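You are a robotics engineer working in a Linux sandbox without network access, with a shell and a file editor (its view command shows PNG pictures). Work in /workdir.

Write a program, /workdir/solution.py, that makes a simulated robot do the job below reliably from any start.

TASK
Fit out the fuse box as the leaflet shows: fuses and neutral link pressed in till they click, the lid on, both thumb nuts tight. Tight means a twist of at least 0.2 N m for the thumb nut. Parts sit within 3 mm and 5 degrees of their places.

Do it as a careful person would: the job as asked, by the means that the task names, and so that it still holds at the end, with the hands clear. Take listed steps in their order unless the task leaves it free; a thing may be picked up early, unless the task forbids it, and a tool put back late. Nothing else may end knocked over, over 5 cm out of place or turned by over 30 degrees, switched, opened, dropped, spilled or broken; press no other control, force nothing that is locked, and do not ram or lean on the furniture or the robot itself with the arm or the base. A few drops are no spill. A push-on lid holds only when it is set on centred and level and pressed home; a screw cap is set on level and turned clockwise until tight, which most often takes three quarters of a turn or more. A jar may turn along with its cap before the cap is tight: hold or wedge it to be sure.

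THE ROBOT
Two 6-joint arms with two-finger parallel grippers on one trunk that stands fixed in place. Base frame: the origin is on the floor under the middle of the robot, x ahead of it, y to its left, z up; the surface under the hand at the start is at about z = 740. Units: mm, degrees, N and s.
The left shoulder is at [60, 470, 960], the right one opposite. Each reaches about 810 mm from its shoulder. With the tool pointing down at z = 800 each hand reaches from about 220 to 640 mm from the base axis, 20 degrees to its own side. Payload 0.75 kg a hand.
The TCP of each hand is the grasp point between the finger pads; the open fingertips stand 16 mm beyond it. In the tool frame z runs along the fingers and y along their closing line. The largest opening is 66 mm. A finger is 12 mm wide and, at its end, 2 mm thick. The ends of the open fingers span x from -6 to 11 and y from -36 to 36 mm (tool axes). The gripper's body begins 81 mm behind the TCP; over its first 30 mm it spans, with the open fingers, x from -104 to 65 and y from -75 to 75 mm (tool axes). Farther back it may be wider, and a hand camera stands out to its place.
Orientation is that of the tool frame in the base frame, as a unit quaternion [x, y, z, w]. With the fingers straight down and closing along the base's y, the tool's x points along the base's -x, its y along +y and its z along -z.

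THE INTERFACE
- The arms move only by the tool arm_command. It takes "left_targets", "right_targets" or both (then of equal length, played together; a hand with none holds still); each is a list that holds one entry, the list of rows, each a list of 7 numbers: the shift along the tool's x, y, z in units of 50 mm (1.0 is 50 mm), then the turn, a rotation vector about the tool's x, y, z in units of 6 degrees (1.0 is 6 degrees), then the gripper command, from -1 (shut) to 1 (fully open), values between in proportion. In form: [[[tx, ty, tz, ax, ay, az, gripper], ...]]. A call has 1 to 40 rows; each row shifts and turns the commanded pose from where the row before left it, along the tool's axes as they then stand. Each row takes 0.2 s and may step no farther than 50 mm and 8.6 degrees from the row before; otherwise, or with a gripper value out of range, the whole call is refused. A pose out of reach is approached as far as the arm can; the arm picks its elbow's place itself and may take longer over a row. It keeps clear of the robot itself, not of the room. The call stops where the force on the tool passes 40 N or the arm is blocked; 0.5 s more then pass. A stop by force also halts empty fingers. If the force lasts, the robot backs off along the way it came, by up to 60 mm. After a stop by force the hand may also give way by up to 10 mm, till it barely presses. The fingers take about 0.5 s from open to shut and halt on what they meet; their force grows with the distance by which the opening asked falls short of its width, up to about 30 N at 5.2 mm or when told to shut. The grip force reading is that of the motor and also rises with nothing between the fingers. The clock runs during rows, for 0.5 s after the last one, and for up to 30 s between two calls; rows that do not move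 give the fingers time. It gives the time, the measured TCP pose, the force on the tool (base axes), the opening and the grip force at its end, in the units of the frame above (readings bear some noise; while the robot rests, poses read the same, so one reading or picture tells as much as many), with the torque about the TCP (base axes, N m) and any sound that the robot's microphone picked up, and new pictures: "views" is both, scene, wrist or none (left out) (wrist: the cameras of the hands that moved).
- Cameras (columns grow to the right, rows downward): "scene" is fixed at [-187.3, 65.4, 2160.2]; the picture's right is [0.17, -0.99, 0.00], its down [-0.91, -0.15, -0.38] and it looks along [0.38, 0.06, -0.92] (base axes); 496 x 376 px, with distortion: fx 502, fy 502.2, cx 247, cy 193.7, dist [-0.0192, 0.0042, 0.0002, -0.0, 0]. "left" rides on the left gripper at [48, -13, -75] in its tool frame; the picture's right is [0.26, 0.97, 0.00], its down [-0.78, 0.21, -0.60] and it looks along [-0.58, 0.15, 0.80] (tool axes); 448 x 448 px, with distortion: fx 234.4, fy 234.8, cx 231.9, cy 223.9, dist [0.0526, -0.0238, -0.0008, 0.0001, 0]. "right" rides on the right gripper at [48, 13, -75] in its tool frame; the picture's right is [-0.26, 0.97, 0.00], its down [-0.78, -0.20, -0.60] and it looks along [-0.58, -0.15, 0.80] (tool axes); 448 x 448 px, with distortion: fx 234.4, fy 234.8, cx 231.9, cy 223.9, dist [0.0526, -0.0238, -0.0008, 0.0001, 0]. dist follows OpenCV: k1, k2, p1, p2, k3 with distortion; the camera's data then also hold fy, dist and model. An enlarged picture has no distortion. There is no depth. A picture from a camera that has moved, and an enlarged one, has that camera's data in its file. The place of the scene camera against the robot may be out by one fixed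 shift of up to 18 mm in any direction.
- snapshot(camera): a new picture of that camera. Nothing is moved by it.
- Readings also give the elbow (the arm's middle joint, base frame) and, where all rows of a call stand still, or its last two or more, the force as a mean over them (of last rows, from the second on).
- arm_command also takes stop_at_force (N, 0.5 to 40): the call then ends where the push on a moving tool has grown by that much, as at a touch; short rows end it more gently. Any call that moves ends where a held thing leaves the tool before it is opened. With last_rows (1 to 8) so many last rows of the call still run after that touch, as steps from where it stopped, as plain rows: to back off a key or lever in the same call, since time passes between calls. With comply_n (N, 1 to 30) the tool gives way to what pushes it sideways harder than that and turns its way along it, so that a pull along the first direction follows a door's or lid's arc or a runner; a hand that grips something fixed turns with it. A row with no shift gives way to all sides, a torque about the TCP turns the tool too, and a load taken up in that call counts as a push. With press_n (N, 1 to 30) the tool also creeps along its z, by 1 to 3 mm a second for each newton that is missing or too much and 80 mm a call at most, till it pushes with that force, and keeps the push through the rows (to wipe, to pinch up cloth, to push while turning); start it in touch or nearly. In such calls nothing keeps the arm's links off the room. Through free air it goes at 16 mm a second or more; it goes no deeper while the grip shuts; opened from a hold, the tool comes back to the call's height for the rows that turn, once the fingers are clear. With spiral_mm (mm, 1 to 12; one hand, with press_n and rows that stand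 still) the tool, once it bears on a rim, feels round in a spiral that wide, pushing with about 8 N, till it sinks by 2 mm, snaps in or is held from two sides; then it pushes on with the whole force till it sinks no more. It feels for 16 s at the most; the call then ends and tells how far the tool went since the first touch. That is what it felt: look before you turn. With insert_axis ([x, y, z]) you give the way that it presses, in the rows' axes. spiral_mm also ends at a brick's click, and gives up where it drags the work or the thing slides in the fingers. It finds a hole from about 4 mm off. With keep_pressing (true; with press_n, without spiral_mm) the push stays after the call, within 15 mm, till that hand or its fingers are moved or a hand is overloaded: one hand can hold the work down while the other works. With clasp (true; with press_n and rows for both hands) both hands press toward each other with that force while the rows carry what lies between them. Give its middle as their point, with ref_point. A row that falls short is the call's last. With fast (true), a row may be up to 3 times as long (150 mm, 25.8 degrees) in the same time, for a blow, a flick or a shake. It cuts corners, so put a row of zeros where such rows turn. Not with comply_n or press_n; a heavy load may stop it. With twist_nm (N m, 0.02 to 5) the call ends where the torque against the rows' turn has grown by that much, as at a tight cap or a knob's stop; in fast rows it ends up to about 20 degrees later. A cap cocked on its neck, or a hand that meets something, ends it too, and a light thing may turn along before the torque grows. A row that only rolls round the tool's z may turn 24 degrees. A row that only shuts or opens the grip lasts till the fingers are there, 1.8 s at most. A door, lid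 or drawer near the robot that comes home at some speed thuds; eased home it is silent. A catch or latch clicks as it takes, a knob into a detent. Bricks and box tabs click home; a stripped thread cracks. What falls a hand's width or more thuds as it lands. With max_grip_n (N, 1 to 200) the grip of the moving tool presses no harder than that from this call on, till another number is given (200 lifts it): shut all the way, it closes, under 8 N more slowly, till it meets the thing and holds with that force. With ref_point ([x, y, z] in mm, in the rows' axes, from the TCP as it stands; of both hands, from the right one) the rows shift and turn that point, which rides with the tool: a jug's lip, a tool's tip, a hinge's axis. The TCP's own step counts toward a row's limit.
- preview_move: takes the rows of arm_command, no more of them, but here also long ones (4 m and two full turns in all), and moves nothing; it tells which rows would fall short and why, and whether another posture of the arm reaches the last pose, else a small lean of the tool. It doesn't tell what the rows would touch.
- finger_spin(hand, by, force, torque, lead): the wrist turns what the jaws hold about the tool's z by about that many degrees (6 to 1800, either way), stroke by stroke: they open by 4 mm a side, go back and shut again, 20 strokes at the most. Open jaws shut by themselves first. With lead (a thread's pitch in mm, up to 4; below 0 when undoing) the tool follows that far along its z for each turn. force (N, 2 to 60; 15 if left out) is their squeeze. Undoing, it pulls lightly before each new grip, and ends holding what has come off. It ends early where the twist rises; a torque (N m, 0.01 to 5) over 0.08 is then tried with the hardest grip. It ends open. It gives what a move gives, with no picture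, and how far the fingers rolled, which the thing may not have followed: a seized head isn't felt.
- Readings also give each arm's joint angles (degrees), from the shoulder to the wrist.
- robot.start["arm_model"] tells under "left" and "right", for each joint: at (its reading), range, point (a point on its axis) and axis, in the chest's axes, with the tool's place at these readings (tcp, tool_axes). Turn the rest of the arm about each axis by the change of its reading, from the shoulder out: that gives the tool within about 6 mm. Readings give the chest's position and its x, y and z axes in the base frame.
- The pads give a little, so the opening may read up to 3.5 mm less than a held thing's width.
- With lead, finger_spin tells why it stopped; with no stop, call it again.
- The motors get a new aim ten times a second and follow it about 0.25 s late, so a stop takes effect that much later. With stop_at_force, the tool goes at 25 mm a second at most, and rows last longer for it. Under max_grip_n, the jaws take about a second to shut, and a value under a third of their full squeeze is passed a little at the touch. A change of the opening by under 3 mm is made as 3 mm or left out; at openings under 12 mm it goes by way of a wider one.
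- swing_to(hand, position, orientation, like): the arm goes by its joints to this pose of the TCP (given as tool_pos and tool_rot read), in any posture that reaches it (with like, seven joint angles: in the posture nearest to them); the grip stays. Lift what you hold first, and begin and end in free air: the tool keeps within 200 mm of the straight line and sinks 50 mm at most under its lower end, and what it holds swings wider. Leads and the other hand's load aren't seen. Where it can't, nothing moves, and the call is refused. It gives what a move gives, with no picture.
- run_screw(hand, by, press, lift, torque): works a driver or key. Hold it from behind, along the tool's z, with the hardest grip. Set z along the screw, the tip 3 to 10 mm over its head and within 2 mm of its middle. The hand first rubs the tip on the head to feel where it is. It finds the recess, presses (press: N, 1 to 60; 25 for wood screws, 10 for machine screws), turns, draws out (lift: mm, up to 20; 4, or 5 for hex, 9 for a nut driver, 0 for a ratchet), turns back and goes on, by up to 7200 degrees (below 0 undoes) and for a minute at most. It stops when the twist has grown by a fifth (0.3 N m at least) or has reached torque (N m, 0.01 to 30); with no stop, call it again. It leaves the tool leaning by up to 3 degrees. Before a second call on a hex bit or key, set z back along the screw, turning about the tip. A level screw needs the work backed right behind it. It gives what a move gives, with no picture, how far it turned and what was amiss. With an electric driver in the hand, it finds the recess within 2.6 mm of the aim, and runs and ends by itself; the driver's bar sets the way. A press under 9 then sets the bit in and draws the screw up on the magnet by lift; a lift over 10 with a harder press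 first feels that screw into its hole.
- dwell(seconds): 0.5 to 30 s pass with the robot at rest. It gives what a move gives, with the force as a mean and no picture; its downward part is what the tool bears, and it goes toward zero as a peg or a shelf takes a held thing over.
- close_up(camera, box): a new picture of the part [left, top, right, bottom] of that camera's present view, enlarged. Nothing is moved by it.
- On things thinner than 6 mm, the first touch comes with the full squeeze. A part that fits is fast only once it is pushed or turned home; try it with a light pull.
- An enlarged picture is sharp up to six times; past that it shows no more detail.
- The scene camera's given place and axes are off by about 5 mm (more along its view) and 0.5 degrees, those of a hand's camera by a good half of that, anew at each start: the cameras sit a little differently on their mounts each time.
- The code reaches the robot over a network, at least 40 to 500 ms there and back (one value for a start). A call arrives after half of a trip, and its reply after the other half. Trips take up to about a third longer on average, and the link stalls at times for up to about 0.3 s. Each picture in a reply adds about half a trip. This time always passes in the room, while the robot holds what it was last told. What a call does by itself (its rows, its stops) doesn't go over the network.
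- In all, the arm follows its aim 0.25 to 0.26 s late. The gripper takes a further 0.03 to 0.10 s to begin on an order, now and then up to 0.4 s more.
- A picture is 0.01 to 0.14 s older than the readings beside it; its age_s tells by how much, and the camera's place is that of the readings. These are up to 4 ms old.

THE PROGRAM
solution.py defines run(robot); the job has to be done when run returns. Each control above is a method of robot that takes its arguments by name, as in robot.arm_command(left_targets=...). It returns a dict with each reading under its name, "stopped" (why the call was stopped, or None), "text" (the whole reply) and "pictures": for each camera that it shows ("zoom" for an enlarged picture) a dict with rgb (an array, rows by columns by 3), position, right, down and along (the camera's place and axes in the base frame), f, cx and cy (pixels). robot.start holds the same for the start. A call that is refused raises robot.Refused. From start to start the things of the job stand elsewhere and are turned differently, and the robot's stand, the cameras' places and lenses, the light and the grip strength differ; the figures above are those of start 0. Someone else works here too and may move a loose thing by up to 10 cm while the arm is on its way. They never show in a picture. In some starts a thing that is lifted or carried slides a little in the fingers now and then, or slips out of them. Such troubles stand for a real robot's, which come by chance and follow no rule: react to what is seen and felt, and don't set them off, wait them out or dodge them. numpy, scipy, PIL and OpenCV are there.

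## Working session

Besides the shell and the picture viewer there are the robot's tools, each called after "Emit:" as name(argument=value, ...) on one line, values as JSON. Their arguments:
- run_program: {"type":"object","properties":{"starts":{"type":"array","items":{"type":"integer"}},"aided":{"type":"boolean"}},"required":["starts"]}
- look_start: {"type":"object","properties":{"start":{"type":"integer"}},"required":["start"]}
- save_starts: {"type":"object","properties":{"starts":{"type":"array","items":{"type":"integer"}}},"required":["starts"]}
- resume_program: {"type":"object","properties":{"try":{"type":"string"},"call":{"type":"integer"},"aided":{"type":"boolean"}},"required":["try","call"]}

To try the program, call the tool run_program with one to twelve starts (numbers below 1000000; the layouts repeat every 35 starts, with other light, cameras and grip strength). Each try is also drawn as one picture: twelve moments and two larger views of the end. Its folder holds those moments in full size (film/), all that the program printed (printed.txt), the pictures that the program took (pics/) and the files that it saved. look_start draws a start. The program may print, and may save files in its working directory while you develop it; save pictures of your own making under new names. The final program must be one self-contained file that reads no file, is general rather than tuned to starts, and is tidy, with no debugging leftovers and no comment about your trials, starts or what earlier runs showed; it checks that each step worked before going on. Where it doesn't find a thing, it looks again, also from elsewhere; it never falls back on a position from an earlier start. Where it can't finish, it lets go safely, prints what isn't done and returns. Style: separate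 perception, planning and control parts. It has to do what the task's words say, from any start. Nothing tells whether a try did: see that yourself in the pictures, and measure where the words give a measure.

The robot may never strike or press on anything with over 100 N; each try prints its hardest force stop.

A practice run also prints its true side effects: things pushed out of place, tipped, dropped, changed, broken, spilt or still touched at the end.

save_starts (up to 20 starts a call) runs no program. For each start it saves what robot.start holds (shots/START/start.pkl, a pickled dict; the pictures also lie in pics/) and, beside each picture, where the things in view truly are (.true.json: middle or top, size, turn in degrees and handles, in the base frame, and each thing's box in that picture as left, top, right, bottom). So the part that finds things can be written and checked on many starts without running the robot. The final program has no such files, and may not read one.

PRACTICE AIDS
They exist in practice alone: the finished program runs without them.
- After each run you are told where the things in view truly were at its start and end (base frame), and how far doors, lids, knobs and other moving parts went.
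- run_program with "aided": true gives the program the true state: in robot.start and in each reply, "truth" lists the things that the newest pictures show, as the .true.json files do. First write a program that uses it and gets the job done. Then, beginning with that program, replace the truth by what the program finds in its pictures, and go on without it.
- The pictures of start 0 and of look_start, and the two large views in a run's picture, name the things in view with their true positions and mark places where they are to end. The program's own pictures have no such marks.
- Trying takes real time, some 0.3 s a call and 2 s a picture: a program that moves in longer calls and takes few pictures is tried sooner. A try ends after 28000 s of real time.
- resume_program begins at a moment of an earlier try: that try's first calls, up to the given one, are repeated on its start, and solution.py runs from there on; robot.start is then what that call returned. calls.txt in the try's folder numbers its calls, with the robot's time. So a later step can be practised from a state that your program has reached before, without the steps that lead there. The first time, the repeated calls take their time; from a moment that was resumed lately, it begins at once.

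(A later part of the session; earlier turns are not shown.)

```bash
cd /workdir; sed -n 1,330p src/70_job.py
```

```text
# =====================================================================================
# The job: the leaflet's steps, each done, checked and, if need be, done again.
# =====================================================================================

ON_TABLE, IN_HAND, IN_SEAT = spread(9, 9, 0.2, 0.2, 0.2, 12), spread(3, 0.4, 4, 1, 11, 0.8), spread(2, 2, 6, 3, 3, 2)
TABLE_POINTS = np.array([(x, y, TABLE_Z) for x in range(200, 741, 20) for y in range(-470, 771, 20)])
SWEEP = np.array([(250, 600), (280, 330), (550, 560), (550, 250), (280, 60), (550, -20), (280, -250), (550, -280)])
SWEEP_SHIFTS = ((0, 0), (40, 60), (-30, -60), (40, -60), (-30, 60))
ROUND_NUT, NUT_GAP, TIGHT = pose((0, 0, 6.5 + TIP[2]), DOWN), 46.0, 0.4


class Job:
    def __init__(self, robot):
        self.robot, self.world = robot, World()
        readers = []
        self.hands = {side: Hand(robot, side, self.world, readers) for side in SIDES}
        self.planner = Planner(self.world, {side: hand.drive.kinematics for side, hand in self.hands.items()})
        self.scene = View(robot.start["pictures"]["scene"])
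        self.upset, self.sweeps = False, 0

    # ---- getting about

    def terrain(self, hand):
        """What a hand and its load have to keep clear of."""
        other = self.other(hand)
        return self.planner.terrain([hand.load, other.load], aloft=[] if other.parked else other.solids())

    def travel(self, hand, T, terrain):
        last = hand.tool.reading_for(T) + hand.tool.offsets
        if not np.isfinite(last).all():
            raise Trouble("out of reach")
        path = self.planner.path(hand.side, hand.drive.posture + hand.tool.offsets, last, hand.bulk(), terrain)
        hand.follow(path - hand.tool.offsets)

    def clear_above(self, hand, T, terrain, pulls=(0,)):
        """The pose, raised until the hand and its load have room all round, and drawn toward the shoulder by
        the first of the pulls that brings it within reach."""
        inward = unit((hand.drive.kinematics.shoulder - T[:3, 3]) * (1, 1, 0))
        poses = np.array([[pose(pull * inward + rise * EZ) @ T for pull in pulls] for rise in range(0, 150, 5)])
        reached = hand.reaches(poses)
        poses = poses[np.arange(len(poses)), reached.argmax(axis=1)][reached.any(axis=1)]
        if not len(poses):
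            raise Trouble("out of reach")
        return poses[np.argmax(np.minimum(terrain.level(poses, hand.bulk()), 4))]

    def go_above(self, hand, T):
        terrain = self.terrain(hand)
        self.travel(hand, self.clear_above(hand, T, terrain, range(0, 70, 5)), terrain)

    def withdraw(self, hand):
        """Lifts the hand straight up until it has room."""
        hand.line(self.clear_above(hand, shift(z=20) @ hand.pose, self.planner.terrain([hand.load])), 8.0)

    def berth(self, hand, back=0.0):
        """Takes a hand out to its side, clear of the other arm, and farther back by an angle of the waist."""
        sign = 1 if hand.side == "left" else -1
        arm = hand.drive.kinematics
        q = arm.inverse(pose((220, 760 * sign, 1100), rot(60 * sign * EZ) @ DOWN))
        q[0] += arm.sense * sign * back
        q[5] = np.clip(hand.drive.posture[5], -90, 90)
        self.travel(hand, arm.forward(q), self.terrain(hand))
        hand.parked = True

    def park(self, hand):
        if not hand.parked:
            self.berth(hand)

    def other(self, hand):
        return self.hands[SIDES[hand.side == "left"]]

    # ---- looking

    def fingers(self):
        return [hand.fingers() for hand in self.hands.values() if not hand.parked]

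    def look(self, hand, thing, leeway):
        """Takes a picture and updates the box and a thing from it. Tells whether the thing was seen.
        If the other hand is watching, that has the first say."""
        watched = self.other(hand).watching and self.look(self.other(hand), thing, 2 * leeway)
        view = hand.picture()
        for landmark in [self.world.box, *(lid for lid in self.world.all(LID) if lid.seat)]:
            self.world.observe(view, hand.camera, landmark, self.fingers())
        return self.world.observe(view, hand.camera, thing, self.fingers(), None if watched else leeway) or watched

    def peer(self, hand, point, distance, way=-EZ):
        """Takes an empty hand to where its camera has a point in view. Tells whether there is such a place."""
        terrain = self.terrain(hand)
        tools = self.planner.viewpoints(hand.side, hand.mount, point, distance, terrain, way)
        if len(tools):
            hand.open(FULL_GAP)
            self.travel(hand, tools[0], terrain)
        return len(tools) > 0

    def peer_at(self, point, distance):
        """Has the nearer hand peer at a point, with the other out of its way. Gives that hand, if it got there."""
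        hand = self.hands["left" if point[1] > 0 else "right"]
        self.park(self.other(hand))
        return hand if self.peer(hand, point, distance) else None

    def review(self, thing):
        """Looks from near by whether a thing truly lies as it seemed to from afar."""
        hand = self.peer_at(apply(thing.pose, thing.shape.centre), 150 + thing.shape.radius)
        if hand:
            self.examine(hand, thing)
        else:
            self.world.refute(thing)

    def watch(self, hand, target):
        """Posts the other hand where it sees the face of a plate that the holding hand sees only edge on."""
        watcher, middle = self.other(hand), apply(target, hand.load.shape.centre) + 25 * EZ
        across = target[:3, 1] * np.sign(target[:3, 1] @ (middle - watcher.drive.kinematics.shoulder))
        watcher.watching = self.peer(watcher, middle, 250, unit(across - 0.7 * EZ))

    def examine(self, hand, thing):
        """Has a close look at a thing that is to be picked up. Tells whether it lies as was thought."""
        world, view, before = self.world, hand.picture(), thing.pose
        world.observe(view, hand.camera, world.box, self.fingers())
        fit = world.locate(view, hand.camera, thing, self.fingers(), ON_TABLE)
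        if thing.kind is NARROW_GROMMET and world.mistaken(view, hand.camera, thing, self.fingers(), fit):
            raise Trouble("what seemed a narrow grommet is the wide one")
        if thing.parent is None and world.recognise(view, hand.camera, thing, self.fingers(), fit):
            return False
        if fit.count < FEW_POINTS or fit.support < SEEN:
            world.refute(thing)
            raise Trouble(f"the {thing.kind.name} isn't where it was")
        world.update(view, hand.camera, thing, fit, ON_TABLE)
        for other in world.things:
            gap = np.linalg.norm((other.pose - thing.pose)[:2, 3]) - other.shape.radius - thing.shape.radius
            if other.known and other is not thing and other.kind.grips and other.seat is None and gap < 15:
                world.observe(view, hand.camera, other, self.fingers())
        return np.linalg.norm(between(before, thing.pose)) < 14

    def hides_table(self, hand):
        """Whether an arm stands between the scene camera and much of the table."""
        into = inv(self.scene.pose)
        pixels = self.scene.project(apply(into, TABLE_POINTS))
        columns, rows = pixels[self.scene.shows(pixels, 1)].astype(int).T
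        arm = silhouette(self.scene, [(Shape(solids, 50.0), into @ T) for solids, T in hand.solids()])
        return arm[rows, columns].mean() > 0.06

    def overhead_view(self):
        """The table from above, joined from enlarged pictures of the scene camera."""
        whole = View(self.robot.snapshot(camera="scene")["pictures"]["scene"])
        points = apply(inv(whole.pose), TABLE_POINTS)
        pixels = whole.project(points)
        pixels = pixels[whole.shows(pixels, 0)]
        size = whole.size * min(1.0, whole.f / (1.05 * np.median(np.linalg.norm(points, axis=1))))
        views = [whole]
        for left in np.arange(pixels[:, 0].min(), pixels[:, 0].max(), size[0] - 3):
            rows = pixels[(pixels[:, 0] >= left) & (pixels[:, 0] < left + size[0]), 1]
            for upper in np.arange(rows.min(), rows.max(), size[1] - 3):
                corner = np.minimum((left, upper), whole.size - size)
                reply = self.robot.close_up(camera="scene", box=np.r_[corner, corner + size].astype(int).tolist())
                views.append(View(reply["pictures"]["zoom"]))
        return top_view(views)

    def survey(self):
        """Checks from above that the loose things are where they were, and finds those that aren't."""
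        world, hands = self.world, self.hands.values()
        for hand in hands:
            self.park(hand)
        in_the_way = [hand for hand in hands if self.hides_table(hand)]
        for hand in in_the_way:
            self.berth(hand, 60.0)
        top = self.overhead_view()
        robot = [(Shape(solids, 50.0), T) for solids, T in sum((hand.solids() for hand in hands), self.planner.stands)]
        for hand in in_the_way:
            self.berth(hand)
        if world.table is None:
            world.overhead.put(None, top.pose, spread(12, 0.5))
        top.pose = world.overhead.pose
        top.covered &= ~silhouette(top, [(shape, inv(top.pose) @ T) for shape, T in robot], 12)
        for thing in world.loose():
            thing.known = world.observe(top, world.overhead, thing, robot, ON_TABLE) is not False
        finder = world.discover(top, world.overhead, robot)
        if world.table is None:
            corners = top.rays(cv2.convexHull(cv2.findNonZero(finder.table))[:, 0]) * top.f
            world.table = apply(top.pose, corners)[:, :2].astype(np.float32)

    def sweep(self, wanted):
        """Looks over the table with the hands' cameras while a wanted thing is missing, first where it was last."""
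        world = self.world
        spots = [thing.pose[:2, 3] for thing in wanted if not thing.known and thing.pose[2, 3] > 0]
        spots += list(SWEEP + SWEEP_SHIFTS[self.sweeps % len(SWEEP_SHIFTS)])
        self.sweeps += 1
        while spots and (missing := [thing for thing in wanted if not thing.known]):
            if missing[0].pose[2, 3] > 0:
                spots.sort(key=lambda spot: np.linalg.norm(spot - missing[0].pose[:2, 3]))
            hand = self.peer_at(np.r_[spots.pop(0), TABLE_Z], 290)
            if hand:
                view = hand.picture()
                if world.box.known:
                    world.observe(view, hand.camera, world.box, self.fingers())
                for thing in world.loose():
                    world.observe(view, hand.camera, thing, self.fingers(), ON_TABLE)
                world.discover(top_view([view]), hand.camera, self.fingers(), 1.2 * FAIR_MATCH)

    def calibrate(self, hand, thing, looks):
        """Ties a hand, its camera and the scene camera together by looking at a thing from several sides."""
        self.park(self.other(hand))
        terrain, rolls = self.planner.terrain(), []
        for T in self.planner.viewpoints(hand.side, hand.mount, apply(thing.pose, thing.shape.centre), 270, terrain):
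            roll = hand.tool.reading_for(T)[5]
            if len(rolls) < looks and all(abs(roll - other) > 70 for other in rolls):
                rolls.append(roll)
                hand.open(FULL_GAP - 15 * len(rolls))
                self.travel(hand, T, terrain)
                view, fingers = hand.picture(), hand.fingers()
                fit = self.world.match(view, hand.camera, hand.tool, fingers[0], ())
                if fit.support > SEEN:
                    self.world.accept(view, hand.camera, hand.tool, fingers[0], fit)
                self.world.align(view, hand.camera, thing, [hand.fingers()])

    # ---- handling

    def take(self, hand, thing, grip):
        """Picks a thing up. Returns with an empty hand if it doesn't lie as the plan supposed."""
        self.park(self.other(hand))
        approach = self.planner.approach(hand.side, thing, grip)
        thing.failed_grips.append(grip)
        hand.open(grip.to_take)
        self.go_above(hand, shift(z=25) @ thing.pose @ approach @ shift(z=-55))
        if self.examine(hand, thing):
            rise = apply(thing.pose, thing.shape.points)[:, 2].max() + 9 - apply(thing.pose @ approach, TIP)[2]
            hand.line(shift(z=rise) @ thing.pose @ approach, 12.0)
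            if self.examine(hand, thing):
                hand.settle(shift(z=rise) @ thing.pose @ approach, 2.0)
                if not hand.lower(thing.pose @ approach):
                    raise Trouble(f"something is in the way of the fingers at the {thing.kind.name}")
                hand.settle(thing.pose @ approach, 1.3, 2)
                self.grasp(hand, thing, grip)
            self.withdraw(hand)
        thing.failed_grips.clear()

    def grasp(self, hand, thing, grip):
        """Shuts the fingers on a thing. They centre it, and square it up unless they stay too far apart."""
        offset = between(np.eye(4), inv(thing.pose @ grip.pose) @ hand.pose)
        excess = hand.shut() - grip.width
        if not -5 < excess < 4.5 or hand.drive.gap < 0.3:
            raise Trouble(f"the fingers didn't close on the {thing.kind.name}")
        askew = np.clip(excess / 2.5, 0, 1)
        thing.put(hand.tool, inv(grip.pose @ nudge(np.eye(4), offset * (1, 0, 1, askew, 1, askew))),
                  spread(1.0, 0.6 + askew, 1.0, 1.5 + 3 * askew, 2.0, 1.2 + 3 * askew))
        hand.carry(thing, grip)

    def check_load(self, hand):
        """Looks at how the thing sits in the fingers now. Tells whether it was seen."""
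        thing = hand.load
        if not hand.holds():
            raise Trouble(f"the {thing.kind.name} has left the fingers")
        pivot = lever(thing.local[:3, 3] - TIP + 6 * EZ)
        thing.doubt(pivot @ spread(0.3, 0.1, 0.3, 0.2, 0.6, 0.2) @ pivot.T)
        return any(self.look(hand, thing, times * pivot @ IN_HAND @ pivot.T) for times in (1, 5))

    def release(self, hand, gap, parent):
        thing = hand.load
        thing.ride(parent)
        hand.carry(None)
        hand.open(gap)
        return thing

    def put_down(self, hand, target):
        """Sets the held thing down on the table."""
        thing = hand.load
        self.go_above(hand, shift(z=30) @ target @ inv(thing.local))
        seen = self.check_load(hand)
        T = target @ inv(thing.local)
        free = hand.lower(shift(z=6) @ T, 22.0)
        hand.line(shift(z=-3.5) @ T if free else hand.pose, 2.5, 0)
        self.release(hand, hand.grip.to_take, None)
        thing.doubt(spread(1.5, 1.5, 3, 4, 4, 2))
        thing.rest()
        thing.fallen |= not (seen and free)
        self.withdraw(hand)

    def hand_over(self, giver, move):
        """Passes the held thing to the other hand."""
        thing, taker, grip = giver.load, self.other(giver), move.onward
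        self.travel(giver, move.target @ inv(thing.local), self.terrain(giver))
        self.check_load(giver)
        giver.settle(move.target @ inv(thing.local), 3.0)
        taker.open(grip.to_take + 6)
        poses = np.array([thing.pose @ grip.pose @ shift(z=-back) for back in (150, 120, 90)])
        self.travel(taker, poses[taker.reaches(poses).argmax()], self.terrain(taker))
        taker.line(thing.pose @ grip.pose @ shift(z=-75), 16.0)
        for back in (28, 0):
            if not self.look(taker, thing, IN_HAND):
                raise Trouble(f"the {thing.kind.name} can't be seen in the other hand")
            taker.line(thing.pose @ grip.pose @ shift(z=-back), 9.0)
        taker.settle(thing.pose @ grip.pose, 1.2)
        self.grasp(taker, thing, grip)
        giver.carry(None)
        giver.open(20)
        giver.line(giver.pose @ shift(z=-70), 12.0)
        self.park(giver)

    def fit(self, hand, seat, target):
        """Brings the held thing into its seat."""
        thing, box = hand.load, self.world.box
        local = min((seat.pose @ twin for twin in thing.kind.twins),
                    key=lambda T: np.linalg.norm(between(box.pose @ T, target)[3:]))

        def goal(offset=np.eye(4)):
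            """The tool's pose for the thing to be at an offset from its seat, by what is known now."""
            return box.pose @ local @ offset @ inv(thing.local)

        def miss():
            return inv(box.pose @ local) @ thing.pose

        if thing.kind is NUT:
            local = local @ turn(z=2 * ROLL_LIMIT - hand.roll_room(goal()))
            self.catch_thread(hand, seat, goal)
            self.release(hand, hand.grip.to_take, box)
        else:
            if thing.kind is PARTITION and not self.other(hand).watching:
                self.go_above(hand, goal(shift(z=seat.entry + 25)))
                self.watch(hand, target)
            clicks = hand.drive.clicks
            self.enter(hand, seat, goal, miss)
            self.press(hand, seat, goal, miss, clicks)
            self.release(hand, hand.grip.to_leave, box)
            thing.doubt(spread(0.7, 1.0))
            self.withdraw(hand)
            if not seat.clicks:
                self.inspect(hand, seat, thing, miss)
        thing.seat = seat

    def inspect(self, hand, seat, thing, miss):
```

```bash
cd /workdir; sed -n 330,600p src/70_job.py
```

```text
    def inspect(self, hand, seat, thing, miss):
        """Makes sure that a thing sits in its seat, with a second look from elsewhere if it seems not to."""
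        seen, middle = self.look(hand, thing, IN_SEAT), apply(thing.pose, thing.shape.centre)
        if not (seen and seat.holds(miss())) and self.peer(hand, middle, 130 + thing.shape.radius):
            seen = self.look(hand, thing, 4 * IN_SEAT)
        if seen is False and thing.kind is not PARTITION:
            self.world.lose(thing)
        if not (thing.known and seat.holds(miss())):
            raise Trouble(f"the {thing.kind.name} doesn't sit in its place")

    def hover(self, hand, goal, offset):
        """Brings the held thing to an offset from its seat, just above the mouth, looking twice on the way."""
        self.go_above(hand, shift(z=15) @ goal(offset))
        if not self.check_load(hand) and hand.load.kind is not PARTITION:
            raise Trouble(f"the {hand.load.kind.name} has shifted in the fingers")
        hand.settle(shift(z=max(hand.above(goal(offset)), 8)) @ goal(offset), 4.0)
        if not hand.lower(shift(z=1) @ goal(offset), 30.0):
            raise Trouble(f"something is in the way of the {hand.load.kind.name}")
        self.check_load(hand)
        hand.settle(goal(offset), 1.2)

    def enter(self, hand, seat, goal, miss):
        """Leads the held thing into the mouth of its seat, more boldly each time that it meets the rim."""
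        thing = hand.load
        terrain, costs = self.planner.terrain([thing]), dict(seat.LEAD_COSTS)
        for lead in costs:
            tools = np.array([goal(T) for T in seat.way_in(lead, 0)[::4]])
            each = self.planner.tool_costs(hand.side, tools, np.full(len(tools), hand.drive.gap), terrain, 0)
            costs[lead] += np.minimum(each, 60).mean() + 100 * (not hand.reaches(tools).all())
        leads = sorted(costs, key=costs.get)
        for attempt in range(5):
            way = seat.way_in(leads[attempt % 2 if costs[leads[1]] < costs[leads[0]] + 5 else 0], 0.9 * attempt)
            self.hover(hand, goal, way[0])
            hand.trace([goal(T) for T in way[1:]], np.zeros((len(way) - 1, 3)))
            if self.check_load(hand) and seat.receives(miss(), way[-1]):
                return
            hand.line(shift(z=max(seat.entry + 12 - miss()[2, 3], 8)) @ hand.pose, push=0)
        raise Trouble(f"the {thing.kind.name} didn't enter")

    def press(self, hand, seat, goal, miss, clicks):
        """Slides the held thing down its seat and presses it home, harder if need be."""
        for _ in range(2):
            if hand.above(goal()) > 4 or np.linalg.norm(between(hand.pose, goal())[:2]) > 1.2:
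                hand.line(goal(shift(z=min(3, hand.above(goal())))), 3.0, 0)
        hand.line(goal(shift(z=-1)), 2.0, 4.0, 3)
        for force in seat.presses:
            with contextlib.suppress(Trouble):
                hand.line(hand.pose, push=force, least=6)
            hand.ease()
            self.check_load(hand)
            if hand.drive.clicks > clicks if seat.clicks else seat.holds(miss(), 0.65):
                return
            hand.line(goal(shift(z=miss()[2, 3] - 1)), push=4.0, least=3)
        home = seat.holds(miss(), 0.4 if seat.clicks else 1.5)
        hand.ease()
        if not home:
            raise Trouble(f"the {hand.load.kind.name} didn't go home")

    def catch_thread(self, hand, seat, goal):
        """Sets the held nut on its stud and gives it a first turn, after which it has to resist a pull."""
        for _ in range(4):
            self.hover(hand, goal, shift(z=seat.entry + 4))
            hand.line(goal(shift(z=seat.entry - 4)), 2.0, 2.0)
            hand.roll(hand.roll_room(), twist_nm=TIGHT / 2)
            low = hand.pose
            for pull, most in ((9.0, 0.6), (16.0, 2.5)):
                hand.line(low, push=-pull, least=4)
                if hand.above(low) < most:
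                    return hand.line(low, push=0, least=3)
            hand.line(shift(z=12) @ hand.pose, push=0)
        raise Trouble("the thumb nut didn't catch on its thread")

    def regrip(self, hand, seat, squeeze):
        """Rolls the open fingers back round a nut on its stud, keeping them centred, and shuts them again."""
        T = self.world.box.pose @ seat.pose @ ROUND_NUT
        hand.open(NUT_GAP)
        hand.settle(T @ turn(z=heading(inv(T) @ hand.pose)), 2.5, 3)
        if not hand.roll(hand.roll_room() - 2 * ROLL_LIMIT, twist_nm=0.5):
            raise Trouble("something is in the way of the fingers round the thumb nut")
        hand.settle(T @ turn(z=heading(inv(T) @ hand.pose)), 1.2, 3)
        if abs(hand.shut(squeeze) - NUT_WIDTH + 1.5) > 3.5:
            raise Trouble("the fingers didn't close on the thumb nut")

    def screw_down(self, hand, seat):
        """Runs a nut down with a light grip, which slips when it is home, and tightens it with a firm one."""
        for _ in range(16):
            self.regrip(hand, seat, 12.0)
            if not hand.roll(hand.roll_room(), 12.0, twist_nm=0.1):
                self.regrip(hand, seat, FULL_SQUEEZE)
                for step in range(8):
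                    hand.roll(6.0, 3.5)
                    if hand.drive.twist > (TIGHT if step < 6 else 0.8 * TIGHT):
                        return
        raise Trouble("the thumb nut doesn't get tight")

    def tighten(self, nut):
        """Screws a nut that has caught on its stud all the way down."""
        seat, T = nut.seat, self.world.box.pose @ nut.seat.pose @ ROUND_NUT
        hand = min(self.hands.values(), key=lambda h: (h.parked, np.linalg.norm(h.drive.kinematics.shoulder - T[:3, 3])))
        if hand.parked:
            hand.open(NUT_GAP)
            self.go_above(hand, shift(z=30) @ T @ turn(z=hand.roll_room(T) - 2 * ROLL_LIMIT))
            if not self.look(hand, nut, IN_SEAT):
                self.world.lose(nut)
                raise Trouble("the thumb nut has come off")
        self.screw_down(hand, seat)
        hand.open(NUT_GAP)
        nut.put(self.world.box, seat.pose, spread(1.0, 1.0))
        self.withdraw(hand)
        self.look(hand, nut, IN_SEAT)

    def recover(self):
        """Gets the hands free after a step went wrong, and takes stock. A partition is kept in the hand, as
        it wouldn't stand on the table."""
        for hand in self.hands.values():
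            if hand.parked:
                continue
            if hand.load and not hand.holds():
                self.world.lose(hand.load)
                hand.carry(None)
            if hand.load is None and hand.drive.jaws < -0.99:
                hand.open(max(hand.drive.gap + 7, 14))
            self.withdraw(hand)
        self.unload(but=PARTITION)
        if not self.held():
            self.sweep(self.world.parts())
            self.survey()
            self.sweep(self.world.parts())

    def unload(self, but=None):
        for thing, (side, grip) in self.held().items():
            place = None if thing.kind is but else self.planner.resting_place(side, thing, grip)
            if place is not None:
                self.put_down(self.hands[side], place)

    # ---- the steps

    def held(self):
        return {hand.load: (hand.side, hand.grip) for hand in self.hands.values() if hand.load}

    def choose(self, seat):
        """The first move for the thing that is easiest to bring to a seat, and that thing."""
        held = self.held()
        things = [thing for thing in held or self.world.all(seat.kind) if thing.known and thing.seat is None]
        for tight in (False, True):
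            moves = [self.planner.next_move(thing, seat, self.planner.terrain([thing], tight=tight), held.get(thing))
                     for thing in things]
            if any(moves):
                return min(((move, thing) for move, thing in zip(moves, things) if move), key=lambda option: option[0].cost)
        for thing in () if held else things:
            self.review(thing)
        raise Trouble(f"no way to bring a {seat.kind.name} to its seat")

    def carry(self, seat, move, thing):
        hand = self.hands[move.side]
        if hand.load is None:
            self.take(hand, thing, move.grip)
        if hand.load is None:
            return
        if move.final:
            self.fit(hand, seat, move.target)
        elif move.onward:
            self.hand_over(hand, move)
        else:
            self.put_down(hand, move.target)

    def advance(self, seat):
        """Makes the next move toward filling a seat. Tells whether it is done."""
        for thing in self.world.things:
            if thing.seat is seat:
                if thing.kind is NUT:
                    self.tighten(thing)
                return True
        self.carry(seat, *self.choose(seat))
        return False

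    def ready_nuts(self):
        """Moves a nut that the lid would be in the way of. Tells whether there was none."""
        world, planner = self.world, self.planner
        lidded = [(LID.shape.solids, world.box.pose @ LID_SEAT.pose)]
        for nut, seat in zip(world.all(NUT), STEPS[-1]):
            if nut.known and self.held().keys() <= {nut}:
                later = planner.terrain([nut, *world.all(LID)], lidded)
                early = planner.next_move(nut, seat, planner.terrain([nut]), self.held().get(nut), later)
                late = planner.next_move(nut, seat, later)
                if early and not early.final and (self.held() or late is None or early.cost < late.cost - 3):
                    self.carry(seat, early, nut)
                    return False
        return True

    def persist(self, name, step):
        """Repeats a step until it is done, and recovers from trouble in between. Tells whether it got done."""
        setbacks = 0
        for _ in range(16):
            try:
                if self.upset:
                    self.recover()
                self.upset = False
                if step():
                    return True
            except (Trouble, self.robot.Refused) as trouble:
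                print(f"{name}: {trouble}")
                setbacks, self.upset = setbacks + 1, True
                if setbacks > 5:
                    break
        return False

    def get_ready(self):
        """Finds the things and tunes both hands to the pictures."""
        world = self.world
        self.survey()
        self.sweep([world.box, world.rack])
        if not (world.rack.known and world.box.known):
            raise Trouble("the fuse box or the rack isn't to be seen")
        self.calibrate(self.hands["right"], world.rack, 2)
        self.calibrate(self.hands["left"], world.box, 3)
        self.sweep(world.things)
        return world.rack.known

    def let_go(self):
        """Puts down whatever is still held and takes the hands away."""
        self.unload()
        for hand in self.hands.values():
            self.park(hand)
        return True

    def fill(self, seat):
        if seat is LID_SEAT:
            self.persist("thumb nuts", self.ready_nuts)
        return self.persist(seat.name, lambda: self.advance(seat))

    def work(self):
        left = list(itertools.chain(*STEPS))
        if self.persist("getting ready", self.get_ready):
            left = list(itertools.dropwhile(self.fill, left))
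        self.persist("letting go", self.let_go)
        print("Not done: " + ", ".join(seat.name for seat in left) if left else "The fuse box is fitted out.")


def run(robot):
    Job(robot).work()
```

```bash
cd /workdir; cat src/60_drive.py src/65_hand.py; cat dev/why.py dev/t10.py dev/dry.py
```

```text
# =====================================================================================
# Control, first layer: one arm's motors. Postures here are the ones that the motors read.
# =====================================================================================

ROW_SHIFT, ROW_TURN, CALL_ROWS = 50.0, 6.0, 40
FULL_GAP, FULL_SQUEEZE = 66.0, 200.0


def read_tool(reply, side):
    return pose(reply[side + "_tool_pos"], Rotation.from_quat(reply[side + "_tool_rot"]).as_matrix())


class Trouble(Exception):
    """A step didn't go as planned."""


class Drive:
    """Leads the joints through postures. A joint trails its command by an amount that depends on the way
    it turns; that lag is predicted, learnt from each free move and added to the command. The joints are
    springs, so a push is made by commanding them beyond where they are held."""

    DEGREES_PER_NM = np.array([0.67, 0.216, 0.25, 0.9, 0.6, 2.0])

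    def __init__(self, robot, side, readers):
        self.robot, self.side, self.readers = robot, side, readers
        self.kinematics = Kinematics(robot.start, side)
        self.command, self.jaws, self.push, self.burden = None, 1.0, np.zeros(3), 0.0
        self.learnt = np.zeros((2, 6))
        self.clicks = 0
        self.read(robot.start)

    def take(self, reply):
        """Passes a reply on to all who read it, for an arm at rest creeps too."""
        for reader in self.readers:
            reader.read(reply)
        return reply

    def read(self, reply):
        self.reply = reply
        self.tool = read_tool(reply, self.side)
        self.posture = self.kinematics.inverse(self.tool)
        if not np.isfinite(self.posture).all():
            self.posture = np.array(reply[self.side + "_joint angles"])[REAL_JOINTS]
        self.gap = reply[self.side + "_finger_gap"]
        self.twist = -self.tool[:3, 2] @ reply[self.side + "_torque"]
        self.clicks += any(sound in str(reply.get("heard")) for sound in ("snap", "click"))

    def lag(self, q, way, push=np.zeros(3)):
        """Command less posture for joints that turn backward (-1), turn forward (1) or rest (0)."""
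        weight = self.kinematics.weight(q)
        middle = np.array([0, -0.2, 0, 0, 0, 0]) - weight * (0, 0.11, 0.125, 0.6, 0, 0)
        half = np.array([0.17, 0.16, 0, 0.18, 0.22, 0.2]) + np.abs(weight) * (0, 0.09, 0.13, 0, 0, 0)
        give = self.DEGREES_PER_NM * ((push + self.burden * EZ) @ self.kinematics.jacobian(q)[:3]) / RAD / 1000
        return middle + give + self.learnt.mean(axis=0) + way * (half + (self.learnt[1] - self.learnt[0]) / 2)

    def anchor(self):
        """Makes the commanded pose known again, by asking for the pose that the hand has."""
        T = self.kinematics.forward(self.posture + self.lag(self.posture, 0))
        try:
            self.take(self.robot.swing_to(hand=self.side, position=T[:3, 3].tolist(),
                                          orientation=Rotation.from_matrix(T[:3, :3]).as_quat().tolist(),
                                          like=list(self.reply[self.side + "_joint angles"])))
        except self.robot.Refused:
            T = self.tool
        self.command, self.push = T, np.zeros(3)

    def send(self, commands, **options):
        """Plays commanded poses, a row each, or more where they are far apart."""
        rows, last = [], self.command
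        for T in commands:
            start, step = last, between(last, T)
            count = int(max(np.linalg.norm(step[:3]) / 48, np.linalg.norm(step[3:]) / 8.3)) + 1
            for k in range(count):
                before, last = last, nudge(start, step * (k + 1) / count)
                row = inv(before) @ last
                rows.append([*(row[:3, 3] / ROW_SHIFT).tolist(), *(rotvec(row[:3, :3]) / ROW_TURN).tolist(), self.jaws])
        self.command = None
        for first in range(0, len(rows), CALL_ROWS):
            reply = self.take(self.robot.arm_command(**{self.side + "_targets": [rows[first:first + CALL_ROWS]]}, **options))
            if reply["stopped"]:
                self.push = np.zeros(3)
                raise Trouble(reply["stopped"])
            if "out of reach" in reply["text"]:
                last = None
        self.command = last

    def follow(self, path, pushes=None):
        """Goes through the postures of a path and comes to rest at the last: in free air, or with a push
        for each of them. A push that is left from before dies away."""
        if self.command is None:
            self.anchor()
        path, free = np.asarray(path), pushes is None and not self.push.any()
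        if pushes is None:
            pushes = np.linspace(self.push, np.zeros(3), len(path) + 1)[1:]
        steps = np.diff(np.vstack([self.posture, path]), axis=0)
        moved = np.abs(steps).sum(axis=0) > 0.02
        ways = np.sign(steps) * moved
        aims = [q + self.lag(q, way, force) for q, way, force in zip(path, ways, pushes)]
        aims += [aims[-1], path[-1] + self.lag(path[-1], 0, pushes[-1])]
        self.push = pushes[-1]
        self.send(self.kinematics.forward(np.clip(aims, *(self.kinematics.range + (1, -1)).T)))
        missed = path[-1] - self.posture
        if free and np.linalg.norm(between(self.tool, self.kinematics.forward(path[-1])) * (1, 1, 1, 4, 4, 4)) > 24:
            self.command = None
            raise Trouble(f"the {self.side} arm was held up")
        if free and np.abs(missed).max() < 1.5:
            for edge, way in enumerate(SIGNS):
                self.learnt[edge] += np.clip(missed, -0.4, 0.4) * np.where(ways[-1] == way, 0.55, 0.25) * moved

    def roll(self, degrees, pace, **options):
        """Turns the last joint alone, by at most pace degrees a row. Tells whether it went all the way."""
        if self.command is None:
            self.anchor()
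        count, last = int(abs(degrees) / pace) + 1, self.command @ turn(z=degrees)
        rows, self.command = [[0, 0, 0, 0, 0, degrees / count / ROW_TURN, self.jaws]] * count, None
        if not self.take(self.robot.arm_command(**{self.side + "_targets": [rows]}, **options))["stopped"]:
            self.command = last
        return self.command is not None

    def set_jaws(self, gap, squeeze=FULL_SQUEEZE):
        """Opens or shuts the fingers with the arm at rest."""
        if self.command is None:
            self.anchor()
        self.jaws = float(np.clip(2 * gap / FULL_GAP - 1, -1, 1))
        self.send([self.command] * 2, max_grip_n=squeeze)


# =====================================================================================
# Control, second layer: a hand that goes to true poses and looks at things.
# =====================================================================================

ROLL_LIMIT = 160.0


class Hand:
    def __init__(self, robot, side, world, hands):
        self.robot, self.side = robot, side
        self.drive = Drive(robot, side, hands)
        self.tool = Tool(world.belief, self.drive.kinematics, self.drive.posture)
        self.mount = inv(self.drive.tool) @ View(robot.start["pictures"][side]).pose
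        self.camera = Frame(world.belief, self.mount, spread(2.5, 0.4), self.tool)
        self.load, self.grip, self.parked, self.watching = None, None, False, False
        hands.append(self)

    def read(self, reply):
        self.drive.read(reply)
        self.tool.read(self.drive.posture)

    @property
    def pose(self):
        return self.tool.pose

    def bulk(self):
        """Points of the gripper and its load, in the tool's frame."""
        points = GRIPPER.points(self.drive.gap)
        return points if self.load is None else np.vstack([points, apply(self.load.local, self.load.kind.hull)])

    def solids(self):
        """The gripper, the arm's links and the load as (solids, pose) pairs."""
        arm = self.drive.kinematics
        elbow, wrist = arm.chain(self.drive.posture)[:2]
        links = [Solid([end + corner for end in ends for corner in itertools.product((-half, half), repeat=3)], FINGER, 0)
                 for ends, half in (((arm.shoulder, elbow), 50), ((elbow, wrist), 32))]
        load = [(self.load.shape.solids, self.load.pose)] if self.load else []
        return [(GRIPPER.solids(self.drive.gap), self.pose), (links, np.eye(4)), *load]

    def carry(self, thing, grip=None):
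        self.load, self.grip = thing, grip or self.grip
        self.drive.burden = thing.kind.weight if thing else 0.0

    def reaches(self, poses):
        low, high = (self.drive.kinematics.range + (1.5, -1.5)).T
        postures = self.tool.reading_for(poses)
        return np.all((postures > low) & (postures < high), axis=-1) & (postures[..., 2] > 24)

    def follow(self, path, pushes=None):
        if not np.isfinite(path).all():
            raise Trouble("out of reach")
        self.parked = self.watching = False
        self.drive.follow(path, pushes)

    def trace(self, poses, pushes=None):
        """Goes through poses, a row each. With pushes, which may be zero, it expects to be held back."""
        path = self.tool.reading_for(np.array(poses))
        if np.abs(np.diff(np.vstack([self.drive.posture, path]), axis=0)).max() > 25:
            raise Trouble("the wrist would flip")
        self.follow(path, pushes)

    def line(self, T, step=6.0, push=None, least=1):
        """Goes straight to a pose; a downward push grows on the way."""
        start = self.pose
        change = between(start, T)
        count = int(max(np.linalg.norm(change[:3]) / step, np.linalg.norm(change[3:]) / 4, least - 1)) + 1
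        self.trace([nudge(start, change * (k + 1) / count) for k in range(count)],
                   None if push is None else np.linspace(self.drive.push, -push * EZ, count + 1)[1:])

    def settle(self, T, within, tries=3):
        """Goes to a pose in free air, again and again until it is there."""
        for _ in range(tries):
            miss = between(self.pose, T)
            if np.linalg.norm(miss * (1, 1, 0.4, 0.5, 0.5, 0.5)) < within:
                break
            self.line(T)

    def above(self, T):
        return self.pose[2, 3] - T[2, 3]

    def lower(self, T, stride=18.0):
        """Goes down onto a pose in stages. Tells whether the way was free."""
        stages = max(1, int(round(self.above(T) / stride)))
        for left in np.linspace(self.above(T), 0, stages + 1)[1:]:
            self.line(shift(z=left) @ T, 5.0)
            if self.above(T) - left > 5:
                return False
        return True

    def ease(self):
        """Takes the push off and stays."""
        self.line(self.pose, push=0, least=3)

    def open(self, gap):
        if abs(self.drive.gap - gap) > 1.5 or self.drive.jaws < -0.99:
            self.drive.set_jaws(gap)

    def shut(self, squeeze=FULL_SQUEEZE):
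        self.drive.set_jaws(0, squeeze)
        return self.drive.gap

    def holds(self):
        return self.drive.gap > max(self.grip.width - 6, 0.3)

    def roll(self, degrees, pace=23.0, **options):
        return self.drive.roll(degrees, pace, **options)

    def roll_room(self, T=None):
        """How far the hand can roll clockwise from a pose, or from where it is."""
        posture = self.drive.posture if T is None else self.tool.reading_for(T)
        return ROLL_LIMIT - self.drive.kinematics.sense * posture[5]

    def picture(self):
        view = View(self.robot.snapshot(camera=self.side)["pictures"][self.side])
        view.pose = self.camera.pose
        view.hidden = silhouette(view, [(finger_shape(self.drive.gap), inv(self.camera.local))], 8)
        return view

    def fingers(self):
        return finger_shape(self.drive.gap), self.pose
from t10 import *
def why(P,side,tools,gaps,terrain,labels,top=6,rise=40):
    arm=P.arms[side]; q=arm.inverse(tools); rows=[]
    for T,qq,g,lab in zip(tools,q,gaps,labels):
        if abs(T[2,1])>0.2 or T[2,2]>-0.2: continue
        w=T[:3,3]-arm.hand*T[:3,2]-arm.shoulder; d=np.linalg.norm(w)
        over=max(0,d-598)+(0 if not np.isfinite(qq[1]) else 5*max(0,qq[1]-66.5))
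        def depth(pts):
            p=apply(shift(*-terrain.CORNER,-TABLE_Z)@T,pts); h=terrain.heights[(p[:,0]+.5).astype(int),(p[:,1]+.5).astype(int)]
            k=np.argmax(h-p[:,2]); return (h-p[:,2])[k],h[k]
        b=depth(GRIPPER.body); f=depth(GRIPPER.finger_points(g))
        rows.append((over+max(0,b[0]+6)+max(0,f[0]+2),f"{side[0]} {lab} lean {angle(T[:3,2],-EZ):.0f} wrist {d:.0f} q {np.round(qq)} rise {np.isfinite(arm.inverse(shift(z=rise)@T)[2])} body {b[0]:.0f}(h{b[1]}) L{terrain.level(T,GRIPPER.body)[0]} finger {f[0]:.0f}(h{f[1]}) L{terrain.level(T,GRIPPER.finger_points(g))[0]}"))
    for r in sorted(rows)[:top]: print('   %.0f'%r[0],r[1])
def pick(W,t,but=(),top=4):
    P=Planner(W,arms); ter=P.terrain([t,*but]); m=apply(t.pose,t.shape.centre); print('PICK',t.kind.name,m,'yaw %.0f'%heading(t.pose))
    for side in SIDES:
        it=[(shift(*m)@turn(z=s)@shift(*-m)@t.pose@g.pose,g.to_take,f'w{g.width} sk{s} tip{apply(g.pose,TIP).round()}') for s in (0,-14,14) for g in t.kind.grips]
        why(P,side,np.array([i[0] for i in it]),[i[1] for i in it],ter,[i[2] for i in it],top)
def fit(W,seat,top=4):
    P=Planner(W,arms); ter=P.terrain(); print('FIT',seat.name,(W.box.pose@seat.pose)[:3,3])
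    for side in SIDES:
        it=[(W.box.pose@seat.pose@tw@g.pose,g.to_leave,f'w{g.width} tip{apply(g.pose,TIP).round()}') for tw in seat.kind.twins for g in seat.kind.grips if g.fits]
        why(P,side,np.array([i[0] for i in it]),[i[1] for i in it],ter,[i[2] for i in it],top)
def near(W,x,y): return min(W.parts(),key=lambda t:np.linalg.norm(apply(t.pose,t.shape.centre)[:2]-(x,y)))
SEATS={s.name:s for s in sum(STEPS,[])}
if __name__=='__main__':
    print(arms['left'].range.tolist(),arms['left'].upper,arms['left'].fore,arms['left'].hand)
    for s,x,y in((21,559,55),(25,579,-33),(30,612,22),(27,613,-67)):
        W=world_from(s); print(s,'leaflet',W.all(LEAFLET)[0].known,W.all(LEAFLET)[0].pose[:3,3]); pick(W,near(W,x,y),top=3)
    for n in('far left grommet','far right grommet','far thumb nut'): fit(W,SEATS[n],3)
from core import *
import time
start=load('007_start0')[0][3]
arms={s:Kinematics(start,s) for s in SIDES}
KN={k.name:k for g in SEARCH_ORDER for k in g}
def world_from(s):
    W=World(); items=[]
    if os.path.exists(f'/workdir/tmp/found{s}.pkl'):
        items=pickle.load(open(f'/workdir/tmp/found{s}.pkl','rb')); b=items[2][1]
        off=np.array([23+50*round((b[0,3]-28)/50),50*round((b[1,3]-5)/50)])-b[:2,3]
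        items=[(n,shift(*off)@T) for n,T in items]
    else:
        tr={}
        for f in glob.glob(f'/workdir/shots/{s}/pics/*.true.json'):
            for t in json.load(open(f))['things']: tr[t['name'],tuple(t['centre'])]=t
        P=np.array([t['centre'] for t in tr.values() if t['name']=='partition']).mean(0)
        items=[('rack',shift(P[0],P[1],740)),('fuse box',shift(P[0]-90,50*round((P[1]+237)/50),740))]
        for t in tr.values():
            n=t['name']; c=t['centre']
            if n=='partition': continue
            n={'box lid':'lid','blade fuse':'fuse','terminal cover':'green cover' if c[1]>200 else 'yellow cover'}.get(n,n)
            k=KN[n]; R=turn(z=t['yaw']+(90 if n in('lid','leaflet','fuse','neutral link') else 0))@k.rests[1 if t['tilt']>45 else 0][0]
            m=apply(R,k.shape.centre if n!='leaflet' else (96,0,0))
            items.append((n,shift(c[0]-m[0],c[1]-m[1],740)@R))
    for n,T in items:
        th=[t for t in W.all(KN[n]) if not t.known][0]; th.put(None,th.kind.settled(T),spread(1,1)); th.known=True
    for p,y in zip(W.all(PARTITION),RACK_SLOTS): p.put(W.rack,shift(0,y,6),spread(1,1)); p.known=True
    W.table=np.array([(180,-400),(900,-400),(900,760),(180,760)],np.float32)
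    return W
def lean(T): 
    return np.sign(T[2,0])*angle(T[:3,2],-EZ)
if __name__=='__main__':
  for s in map(int,sys.argv[1:]):
    W=world_from(s); P=Planner(W,arms); t0=time.time(); out=[]; n=0
    for seat in sum(STEPS,[]):
        cands=[t for t in W.all(seat.kind) if t.known and t.seat is None]
        if not cands: out.append(seat.name[:9]+':none'); continue
        opts=[(P.next_move(t,seat,P.terrain([t])),t) for t in cands[:1]]
        m,t=opts[0]
        if seat.kind is NUT: m=P.next_move(t,seat,P.terrain([t]+W.all(LID)),later=P.terrain([t]))
        pass; txt=seat.name.replace('grommet','g').replace('partition','p').replace('thumb ','').replace('neutral ','').replace(' cover','')+':'
        held=None
        while m is not None:
            n+=1; txt+=f"{m.side[0].upper()}{m.cost:.0f}({lean(t.pose@m.grip.pose):.0f},{lean(m.target@m.grip.pose):.0f})"
            t.put(None,m.target,spread(1,1))
            if m.final: break
            held=(SIDES[m.side=='left'],m.onward) if m.onward else None
            txt+='^' if held else '>'
            m=P.next_move(t,seat,P.terrain([t]),held)
        if m is None: txt+='FAIL'
        t.put(W.box,seat.pose,spread(1,1)); t.seat=seat; out.append(txt)
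    print(s,'box y %.0f'%W.box.pose[1,3],'%.0fs'%(time.time()-t0),n,'moves',' '.join(out),flush=True)
"""Dry run: the job's logic against a crude stand-in for the robot (no physics, oracle vision). usage: dry.py [-v] [slip=P] LAYOUT..."""
import core, sys, time, traceback
from core import *
from t10 import world_from, start
VERBOSE='-v' in sys.argv
OPT={a.split('=')[0]:float(a.split('=')[1]) for a in sys.argv if '=' in a}
class S: pass
def say(*a):
    if VERBOSE: print(f'{S.calls:4d}',*a,flush=True)
def true_tool(side):
    h=S.job.hands[side]; return h.drive.kinematics.forward(h.drive.posture+S.off[side])
def true_pose(t):
    o=S.truth[t]
    return true_tool(o['hand'])@o['local'] if o['hand'] else o['pose']
def true_cam(frame):
    for s,h in S.job.hands.items():
        if frame is h.camera: return true_tool(s)@S.mount[s]
    return S.job.world.overhead.pose
def carried(side): return [t for t,o in S.truth.items() if o['hand']==side]
def drop(t):
    T=true_pose(t); o=S.truth[t]; o['hand']=None
    T=nudge(T,np.r_[S.rng.normal(size=2)*8,0,S.rng.normal(size=3)*OPT.get('tumble',20)])
    o['pose']=t.kind.settled(T); say('   DROP',t.kind.name,o['pose'][:3,3])
def check(side,qs,touch):
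    h=S.job.hands[side]; arm=h.drive.kinematics
    tools=arm.forward(np.array(qs)+S.off[side]); pts=GRIPPER.points(h.drive.gap); load=carried(side)
    sets=[('hand',pts)]+([] if touch else [(t.kind.name,apply(S.truth[t]['local'],t.kind.hull)) for t in load])
    other=S.job.other(h)
    bodies=[(t.kind.name,t.shape.solids,true_pose(t),t.shape) for t in S.truth if t not in load]
    bodies+=[('other hand',GRIPPER.solids(other.drive.gap),true_tool(other.side),None)]+[('trunk',s,T,None) for s,T in S.job.planner.stands]
    for what,P in sets:
        Pw=np.einsum('nij,kj->nki',tools[:,:3,:3],P)+tools[:,None,:3,3]; Pw=Pw.reshape(-1,3)
        if Pw[:,2].min()<TABLE_Z-1.5: S.hits.append(f'{S.stage}:{what}/table {TABLE_Z-Pw[:,2].min():.0f}'); say('   HIT',S.hits[-1])
        for name,solids,T,shape in bodies:
            L=apply(inv(T),Pw)
            if shape is not None: L=L[np.all((L>shape.low)&(L<shape.high),axis=1)]
            if len(L):
                d=min(s.distance(L).min() for s in solids)
                if d<-1.5: S.hits.append(f'{S.stage}:{what}/{name} {-d:.0f}'); say('   HIT',S.hits[-1])
def follow(d,path,pushes=None):
    S.calls+=1; path=np.asarray(path); S.rows+=len(path)+2
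    lo,hi=d.kinematics.range.T
    if (path<lo).any() or (path>hi).any(): S.hits.append(f'{S.stage}:range {np.where((path<lo).any(0)|(path>hi).any(0))[0]}'); say('   HIT',S.hits[-1])
    check(d.side,np.vstack([path,(path[1:]+path[:-1])/2]),pushes is not None or S.stage in('lower','withdraw','press'))
    d.push=np.zeros(3) if pushes is None else np.array(pushes[-1],float)
    if not (d.push[2]>5 and S.stage=='catch_thread' or d.push[2]<-8):
        d.posture=path[-1]+S.rng.normal(size=6)*0.04
    d.tool=d.kinematics.forward(d.posture)
    if d.push[2]<-25: d.clicks+=1
    for t in carried(d.side) if S.stage=='press' else ():
        box=S.truth[S.job.world.box]['pose']; P=true_pose(t)
        G=min((box@s.pose@tw for s in sum(STEPS,[]) if s.kind is t.kind for tw in t.kind.twins),key=lambda G:np.linalg.norm(between(P,G)))
        if np.linalg.norm(between(P,G))<4 and d.push[2]<0:
            d.posture=d.kinematics.inverse(G@inv(S.truth[t]['local']))-S.off[d.side]; d.tool=d.kinematics.forward(d.posture)
    for t in carried(d.side):
        if pushes is None and true_pose(t)[2,3]>775 and t.kind is not PARTITION and S.rng.random()<OPT.get('slip',0) and np.abs(true_pose(t)-S.truth[S.job.world.box]['pose'])[:2,3].max()>150:
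            drop(t); d.gap=0.0; raise Trouble('held thing left the tool')
def roll(d,degrees,pace,**o):
    S.calls+=1; S.rows+=int(abs(degrees)/pace)+1
    if o.get('twist_nm')==0.1:
        S.strokes+=1
        if S.strokes%5==0: d.twist=0.5; return False
    d.posture=d.posture+np.r_[0,0,0,0,0,degrees*d.kinematics.sense]; d.tool=d.kinematics.forward(d.posture); return True
def set_jaws(d,gap,squeeze=FULL_SQUEEZE):
    S.calls+=1; S.rows+=5; d.jaws=float(np.clip(2*gap/FULL_GAP-1,-1,1)); T=true_tool(d.side)
    if gap>0:
        for t in carried(d.side):
            P=true_pose(t); S.truth[t].update(hand=None,pose=P)
            box=S.truth[S.job.world.box]['pose']
            if np.abs(P-box)[:2,3].max()>110: S.truth[t]['pose']=t.kind.settled(P)
        d.gap=gap; return
    opening,d.gap=d.gap,0.0
    for t,o in S.truth.items():
        if not t.kind.grips: continue
        L=inv(T)@true_pose(t); P=apply(L,S.skin[t.kind]); P=P[(P[:,0]>-6)&(P[:,0]<12)&(P[:,2]<16)&(P[:,2]>-20)&(np.abs(P[:,1])<opening/2+2)]
        if len(P):
            if t.kind is NUT and t.seat is not None: d.gap=26.0; return
            g=min(t.kind.grips,key=lambda g:np.linalg.norm(between(inv(g.pose),L)*(1,1,1,.5,.5,.5)))
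            e=between(inv(g.pose),L); say('   grip error',e)
            o.update(hand=d.side,local=nudge(inv(g.pose),e*(1,0,1,0,1,0))); d.gap=g.width-1.5; return
class Blank(View):
    def __init__(v,T,f=234.4,size=448):
        v.f=f; v.middle=np.array([231.4,223.4]); v.size=np.array([size,size]); v.pose=T
def picture(h):
    S.calls+=1; S.pics+=1; return Blank(h.camera.pose)
def match(W,view,camera,frame,shape,others,leeway=np.zeros((6,6))):
    guess,slopes=frame.seen_from(camera); own=slopes[:,frame.rows][:,:6]
    cov=2.5*slopes@W.belief.covariance@slopes.T+own@leeway@own.T+spread(0.7,0.5)
    into=inv(true_cam(camera))
    if isinstance(frame,Thing):
        cands=[into@true_pose(t)@tw for t in S.truth if t.kind is frame.kind for tw in t.kind.twins]
    else: cands=[into@true_tool([s for s,h in S.job.hands.items() if h.tool is frame][0])]
    m=[between(guess,T)@np.linalg.solve(cov,between(guess,T)) for T in cands]; T=cands[int(np.argmin(m))]
    if getattr(frame,'kind',None) is NUT: T=T@turn(z=heading(inv(T)@guess))
    ok=min(m)<25 or getattr(frame,'kind',None) is NUT and np.linalg.norm(between(guess,T)[:3])<20
    others=[(o,inv(camera.pose)@P) for o,P in others]
    o=Outline(view,shape,T if ok else guess,others,200)
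    if len(o)<8 or not ok: return Fit(guess,len(o),0.15)
    J=o.jacobian(T)
    S.seen.append((getattr(getattr(frame,'kind',None),'name','fingers'),len(o)))
    return Fit(T,len(o),0.8,J.T@J*min(0.5,60/len(o)),np.zeros(6))
def find_all(W,camera):
    used=[]
    for th in W.things:
        if th.known:
            k=min((t for t in S.truth if t.kind is th.kind),key=lambda t:np.linalg.norm((true_pose(t)-th.pose)[:3,3]))
            if np.linalg.norm((true_pose(k)-th.pose)[:3,3])<25: used.append(k)
            elif th.parent is None: th.known=False
    for th in W.things:
        if not th.known and th.kind is not PARTITION:
            for k in S.truth:
                if k.kind is th.kind and k not in used and not S.truth[k]['hand']:
                    used.append(k); W.spot(th,camera,inv(camera.pose)@nudge(true_pose(k),np.r_[S.bias+S.rng.normal(size=3)*(.7,.7,0),0,0,S.rng.normal()*1.5])); break
def survey(job):
    W=job.world
    for h in job.hands.values(): job.park(h)
    S.calls+=12; S.pics+=12
    if W.table is None: W.overhead.put(None,pose((-187,65,2160),np.c_[-EY,-EX,-EZ]),spread(12,0.5))
    find_all(W,W.overhead); W.table=S.table
def recognise(W,view,camera,thing,hands,fit):
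    if fit.support>SURE: return False
    for k in S.truth:
        if k.kind is thing.kind and np.linalg.norm((true_pose(k)-thing.pose)[:2,3])<90 and not any(o is not thing and o.known and np.linalg.norm((o.pose-true_pose(k))[:3,3])<15 for o in W.things):
            W.spot(thing,camera,inv(true_cam(camera))@true_pose(k)); return True
    return False
def synced(fn):
    def w(d,*a,**k):
        try: return fn(d,*a,**k)
        finally: S.job.hands[d.side].tool.read(d.posture)
    return w
follow,roll,set_jaws=map(synced,(follow,roll,set_jaws))
Drive.follow,Drive.roll,Drive.set_jaws,Hand.picture,World.match,Job.survey,World.recognise=follow,roll,set_jaws,picture,match,survey,recognise
def staged(cls,n):
    fn=getattr(cls,n)
    def w(*a,**k):
        old=S.stage; S.stage=n; S.depth+=1
        if n not in('lower','withdraw','go_above','park'): say(' '*S.depth+n,*[getattr(x,'side',None) or getattr(x,'name',None) or getattr(getattr(x,'kind',None),'name','') for x in a[1:]])
        if n in('take','hand_over','survey'): S.count[n]=S.count.get(n,0)+1
        try: return fn(*a,**k)
        finally: S.stage=old; S.depth-=1
    setattr(cls,n,w)
for n in 'take put_down hand_over enter press catch_thread screw_down tighten withdraw park go_above watch calibrate recover survey let_go'.split():
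    if hasattr(Job,n): staged(Job,n)
staged(Hand,'lower')
def _print(*a):
    if ':' in a[0]: S.notes.append(a[0])
    say(*a)
core.print=_print
class Robot:
    Refused=KeyError
    start=dict(start,pictures={k:pic(v) if not isinstance(v['rgb'],np.ndarray) or v['rgb'].ndim<3 else v for k,v in start['pictures'].items()})
S.skin={}
for s in [int(a) for a in sys.argv[1:] if a.isdigit()]:
    t0=time.time(); S.rng=np.random.default_rng(s+int(OPT.get('seed',0))*100); W0=world_from(s)
    World.align=lambda w,v,c,a,h:[w.observe(v,c,t,h) for t in [a]+[t for t in w.things if t.known and t is not a and t.kind is not LEAFLET]]; Job.sweep=lambda job,w:None; World.mistaken=lambda *a:False; S.job=job=Job(Robot); S.calls=S.pics=S.rows=S.depth=S.strokes=0; S.hits=[]; S.notes=[]; S.seen=[]; S.stage=''; S.count={}; S.table=W0.table
    S.off={k:S.rng.normal(size=6)*(.4,.6,.8,1,2,1) for k in SIDES}; S.bias=S.rng.normal(size=3)*(6,6,0)
    S.mount={k:nudge(h.mount,S.rng.normal(size=6)*(2,2,2,.3,.3,.3)) for k,h in job.hands.items()}
    S.truth={t:dict(pose=o.pose,hand=None) for t,o in zip(job.world.things,W0.things) if o.known}
    for t in S.truth:
        if t.kind.grips and t.kind not in S.skin: S.skin[t.kind]=np.vstack([so.skin(3) for so in t.shape.solids])
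    try: job.work()
    except Exception: traceback.print_exc()
    print(s,'box',W0.box.pose[:2,3],f'{time.time()-t0:.0f}s calls {S.calls} pics {S.pics} rows {S.rows}',S.count,'done',sum(t.seat is not None for t in job.world.things),'\n   notes',S.notes,'\n   hits',list(dict.fromkeys(S.hits)),flush=True)
```

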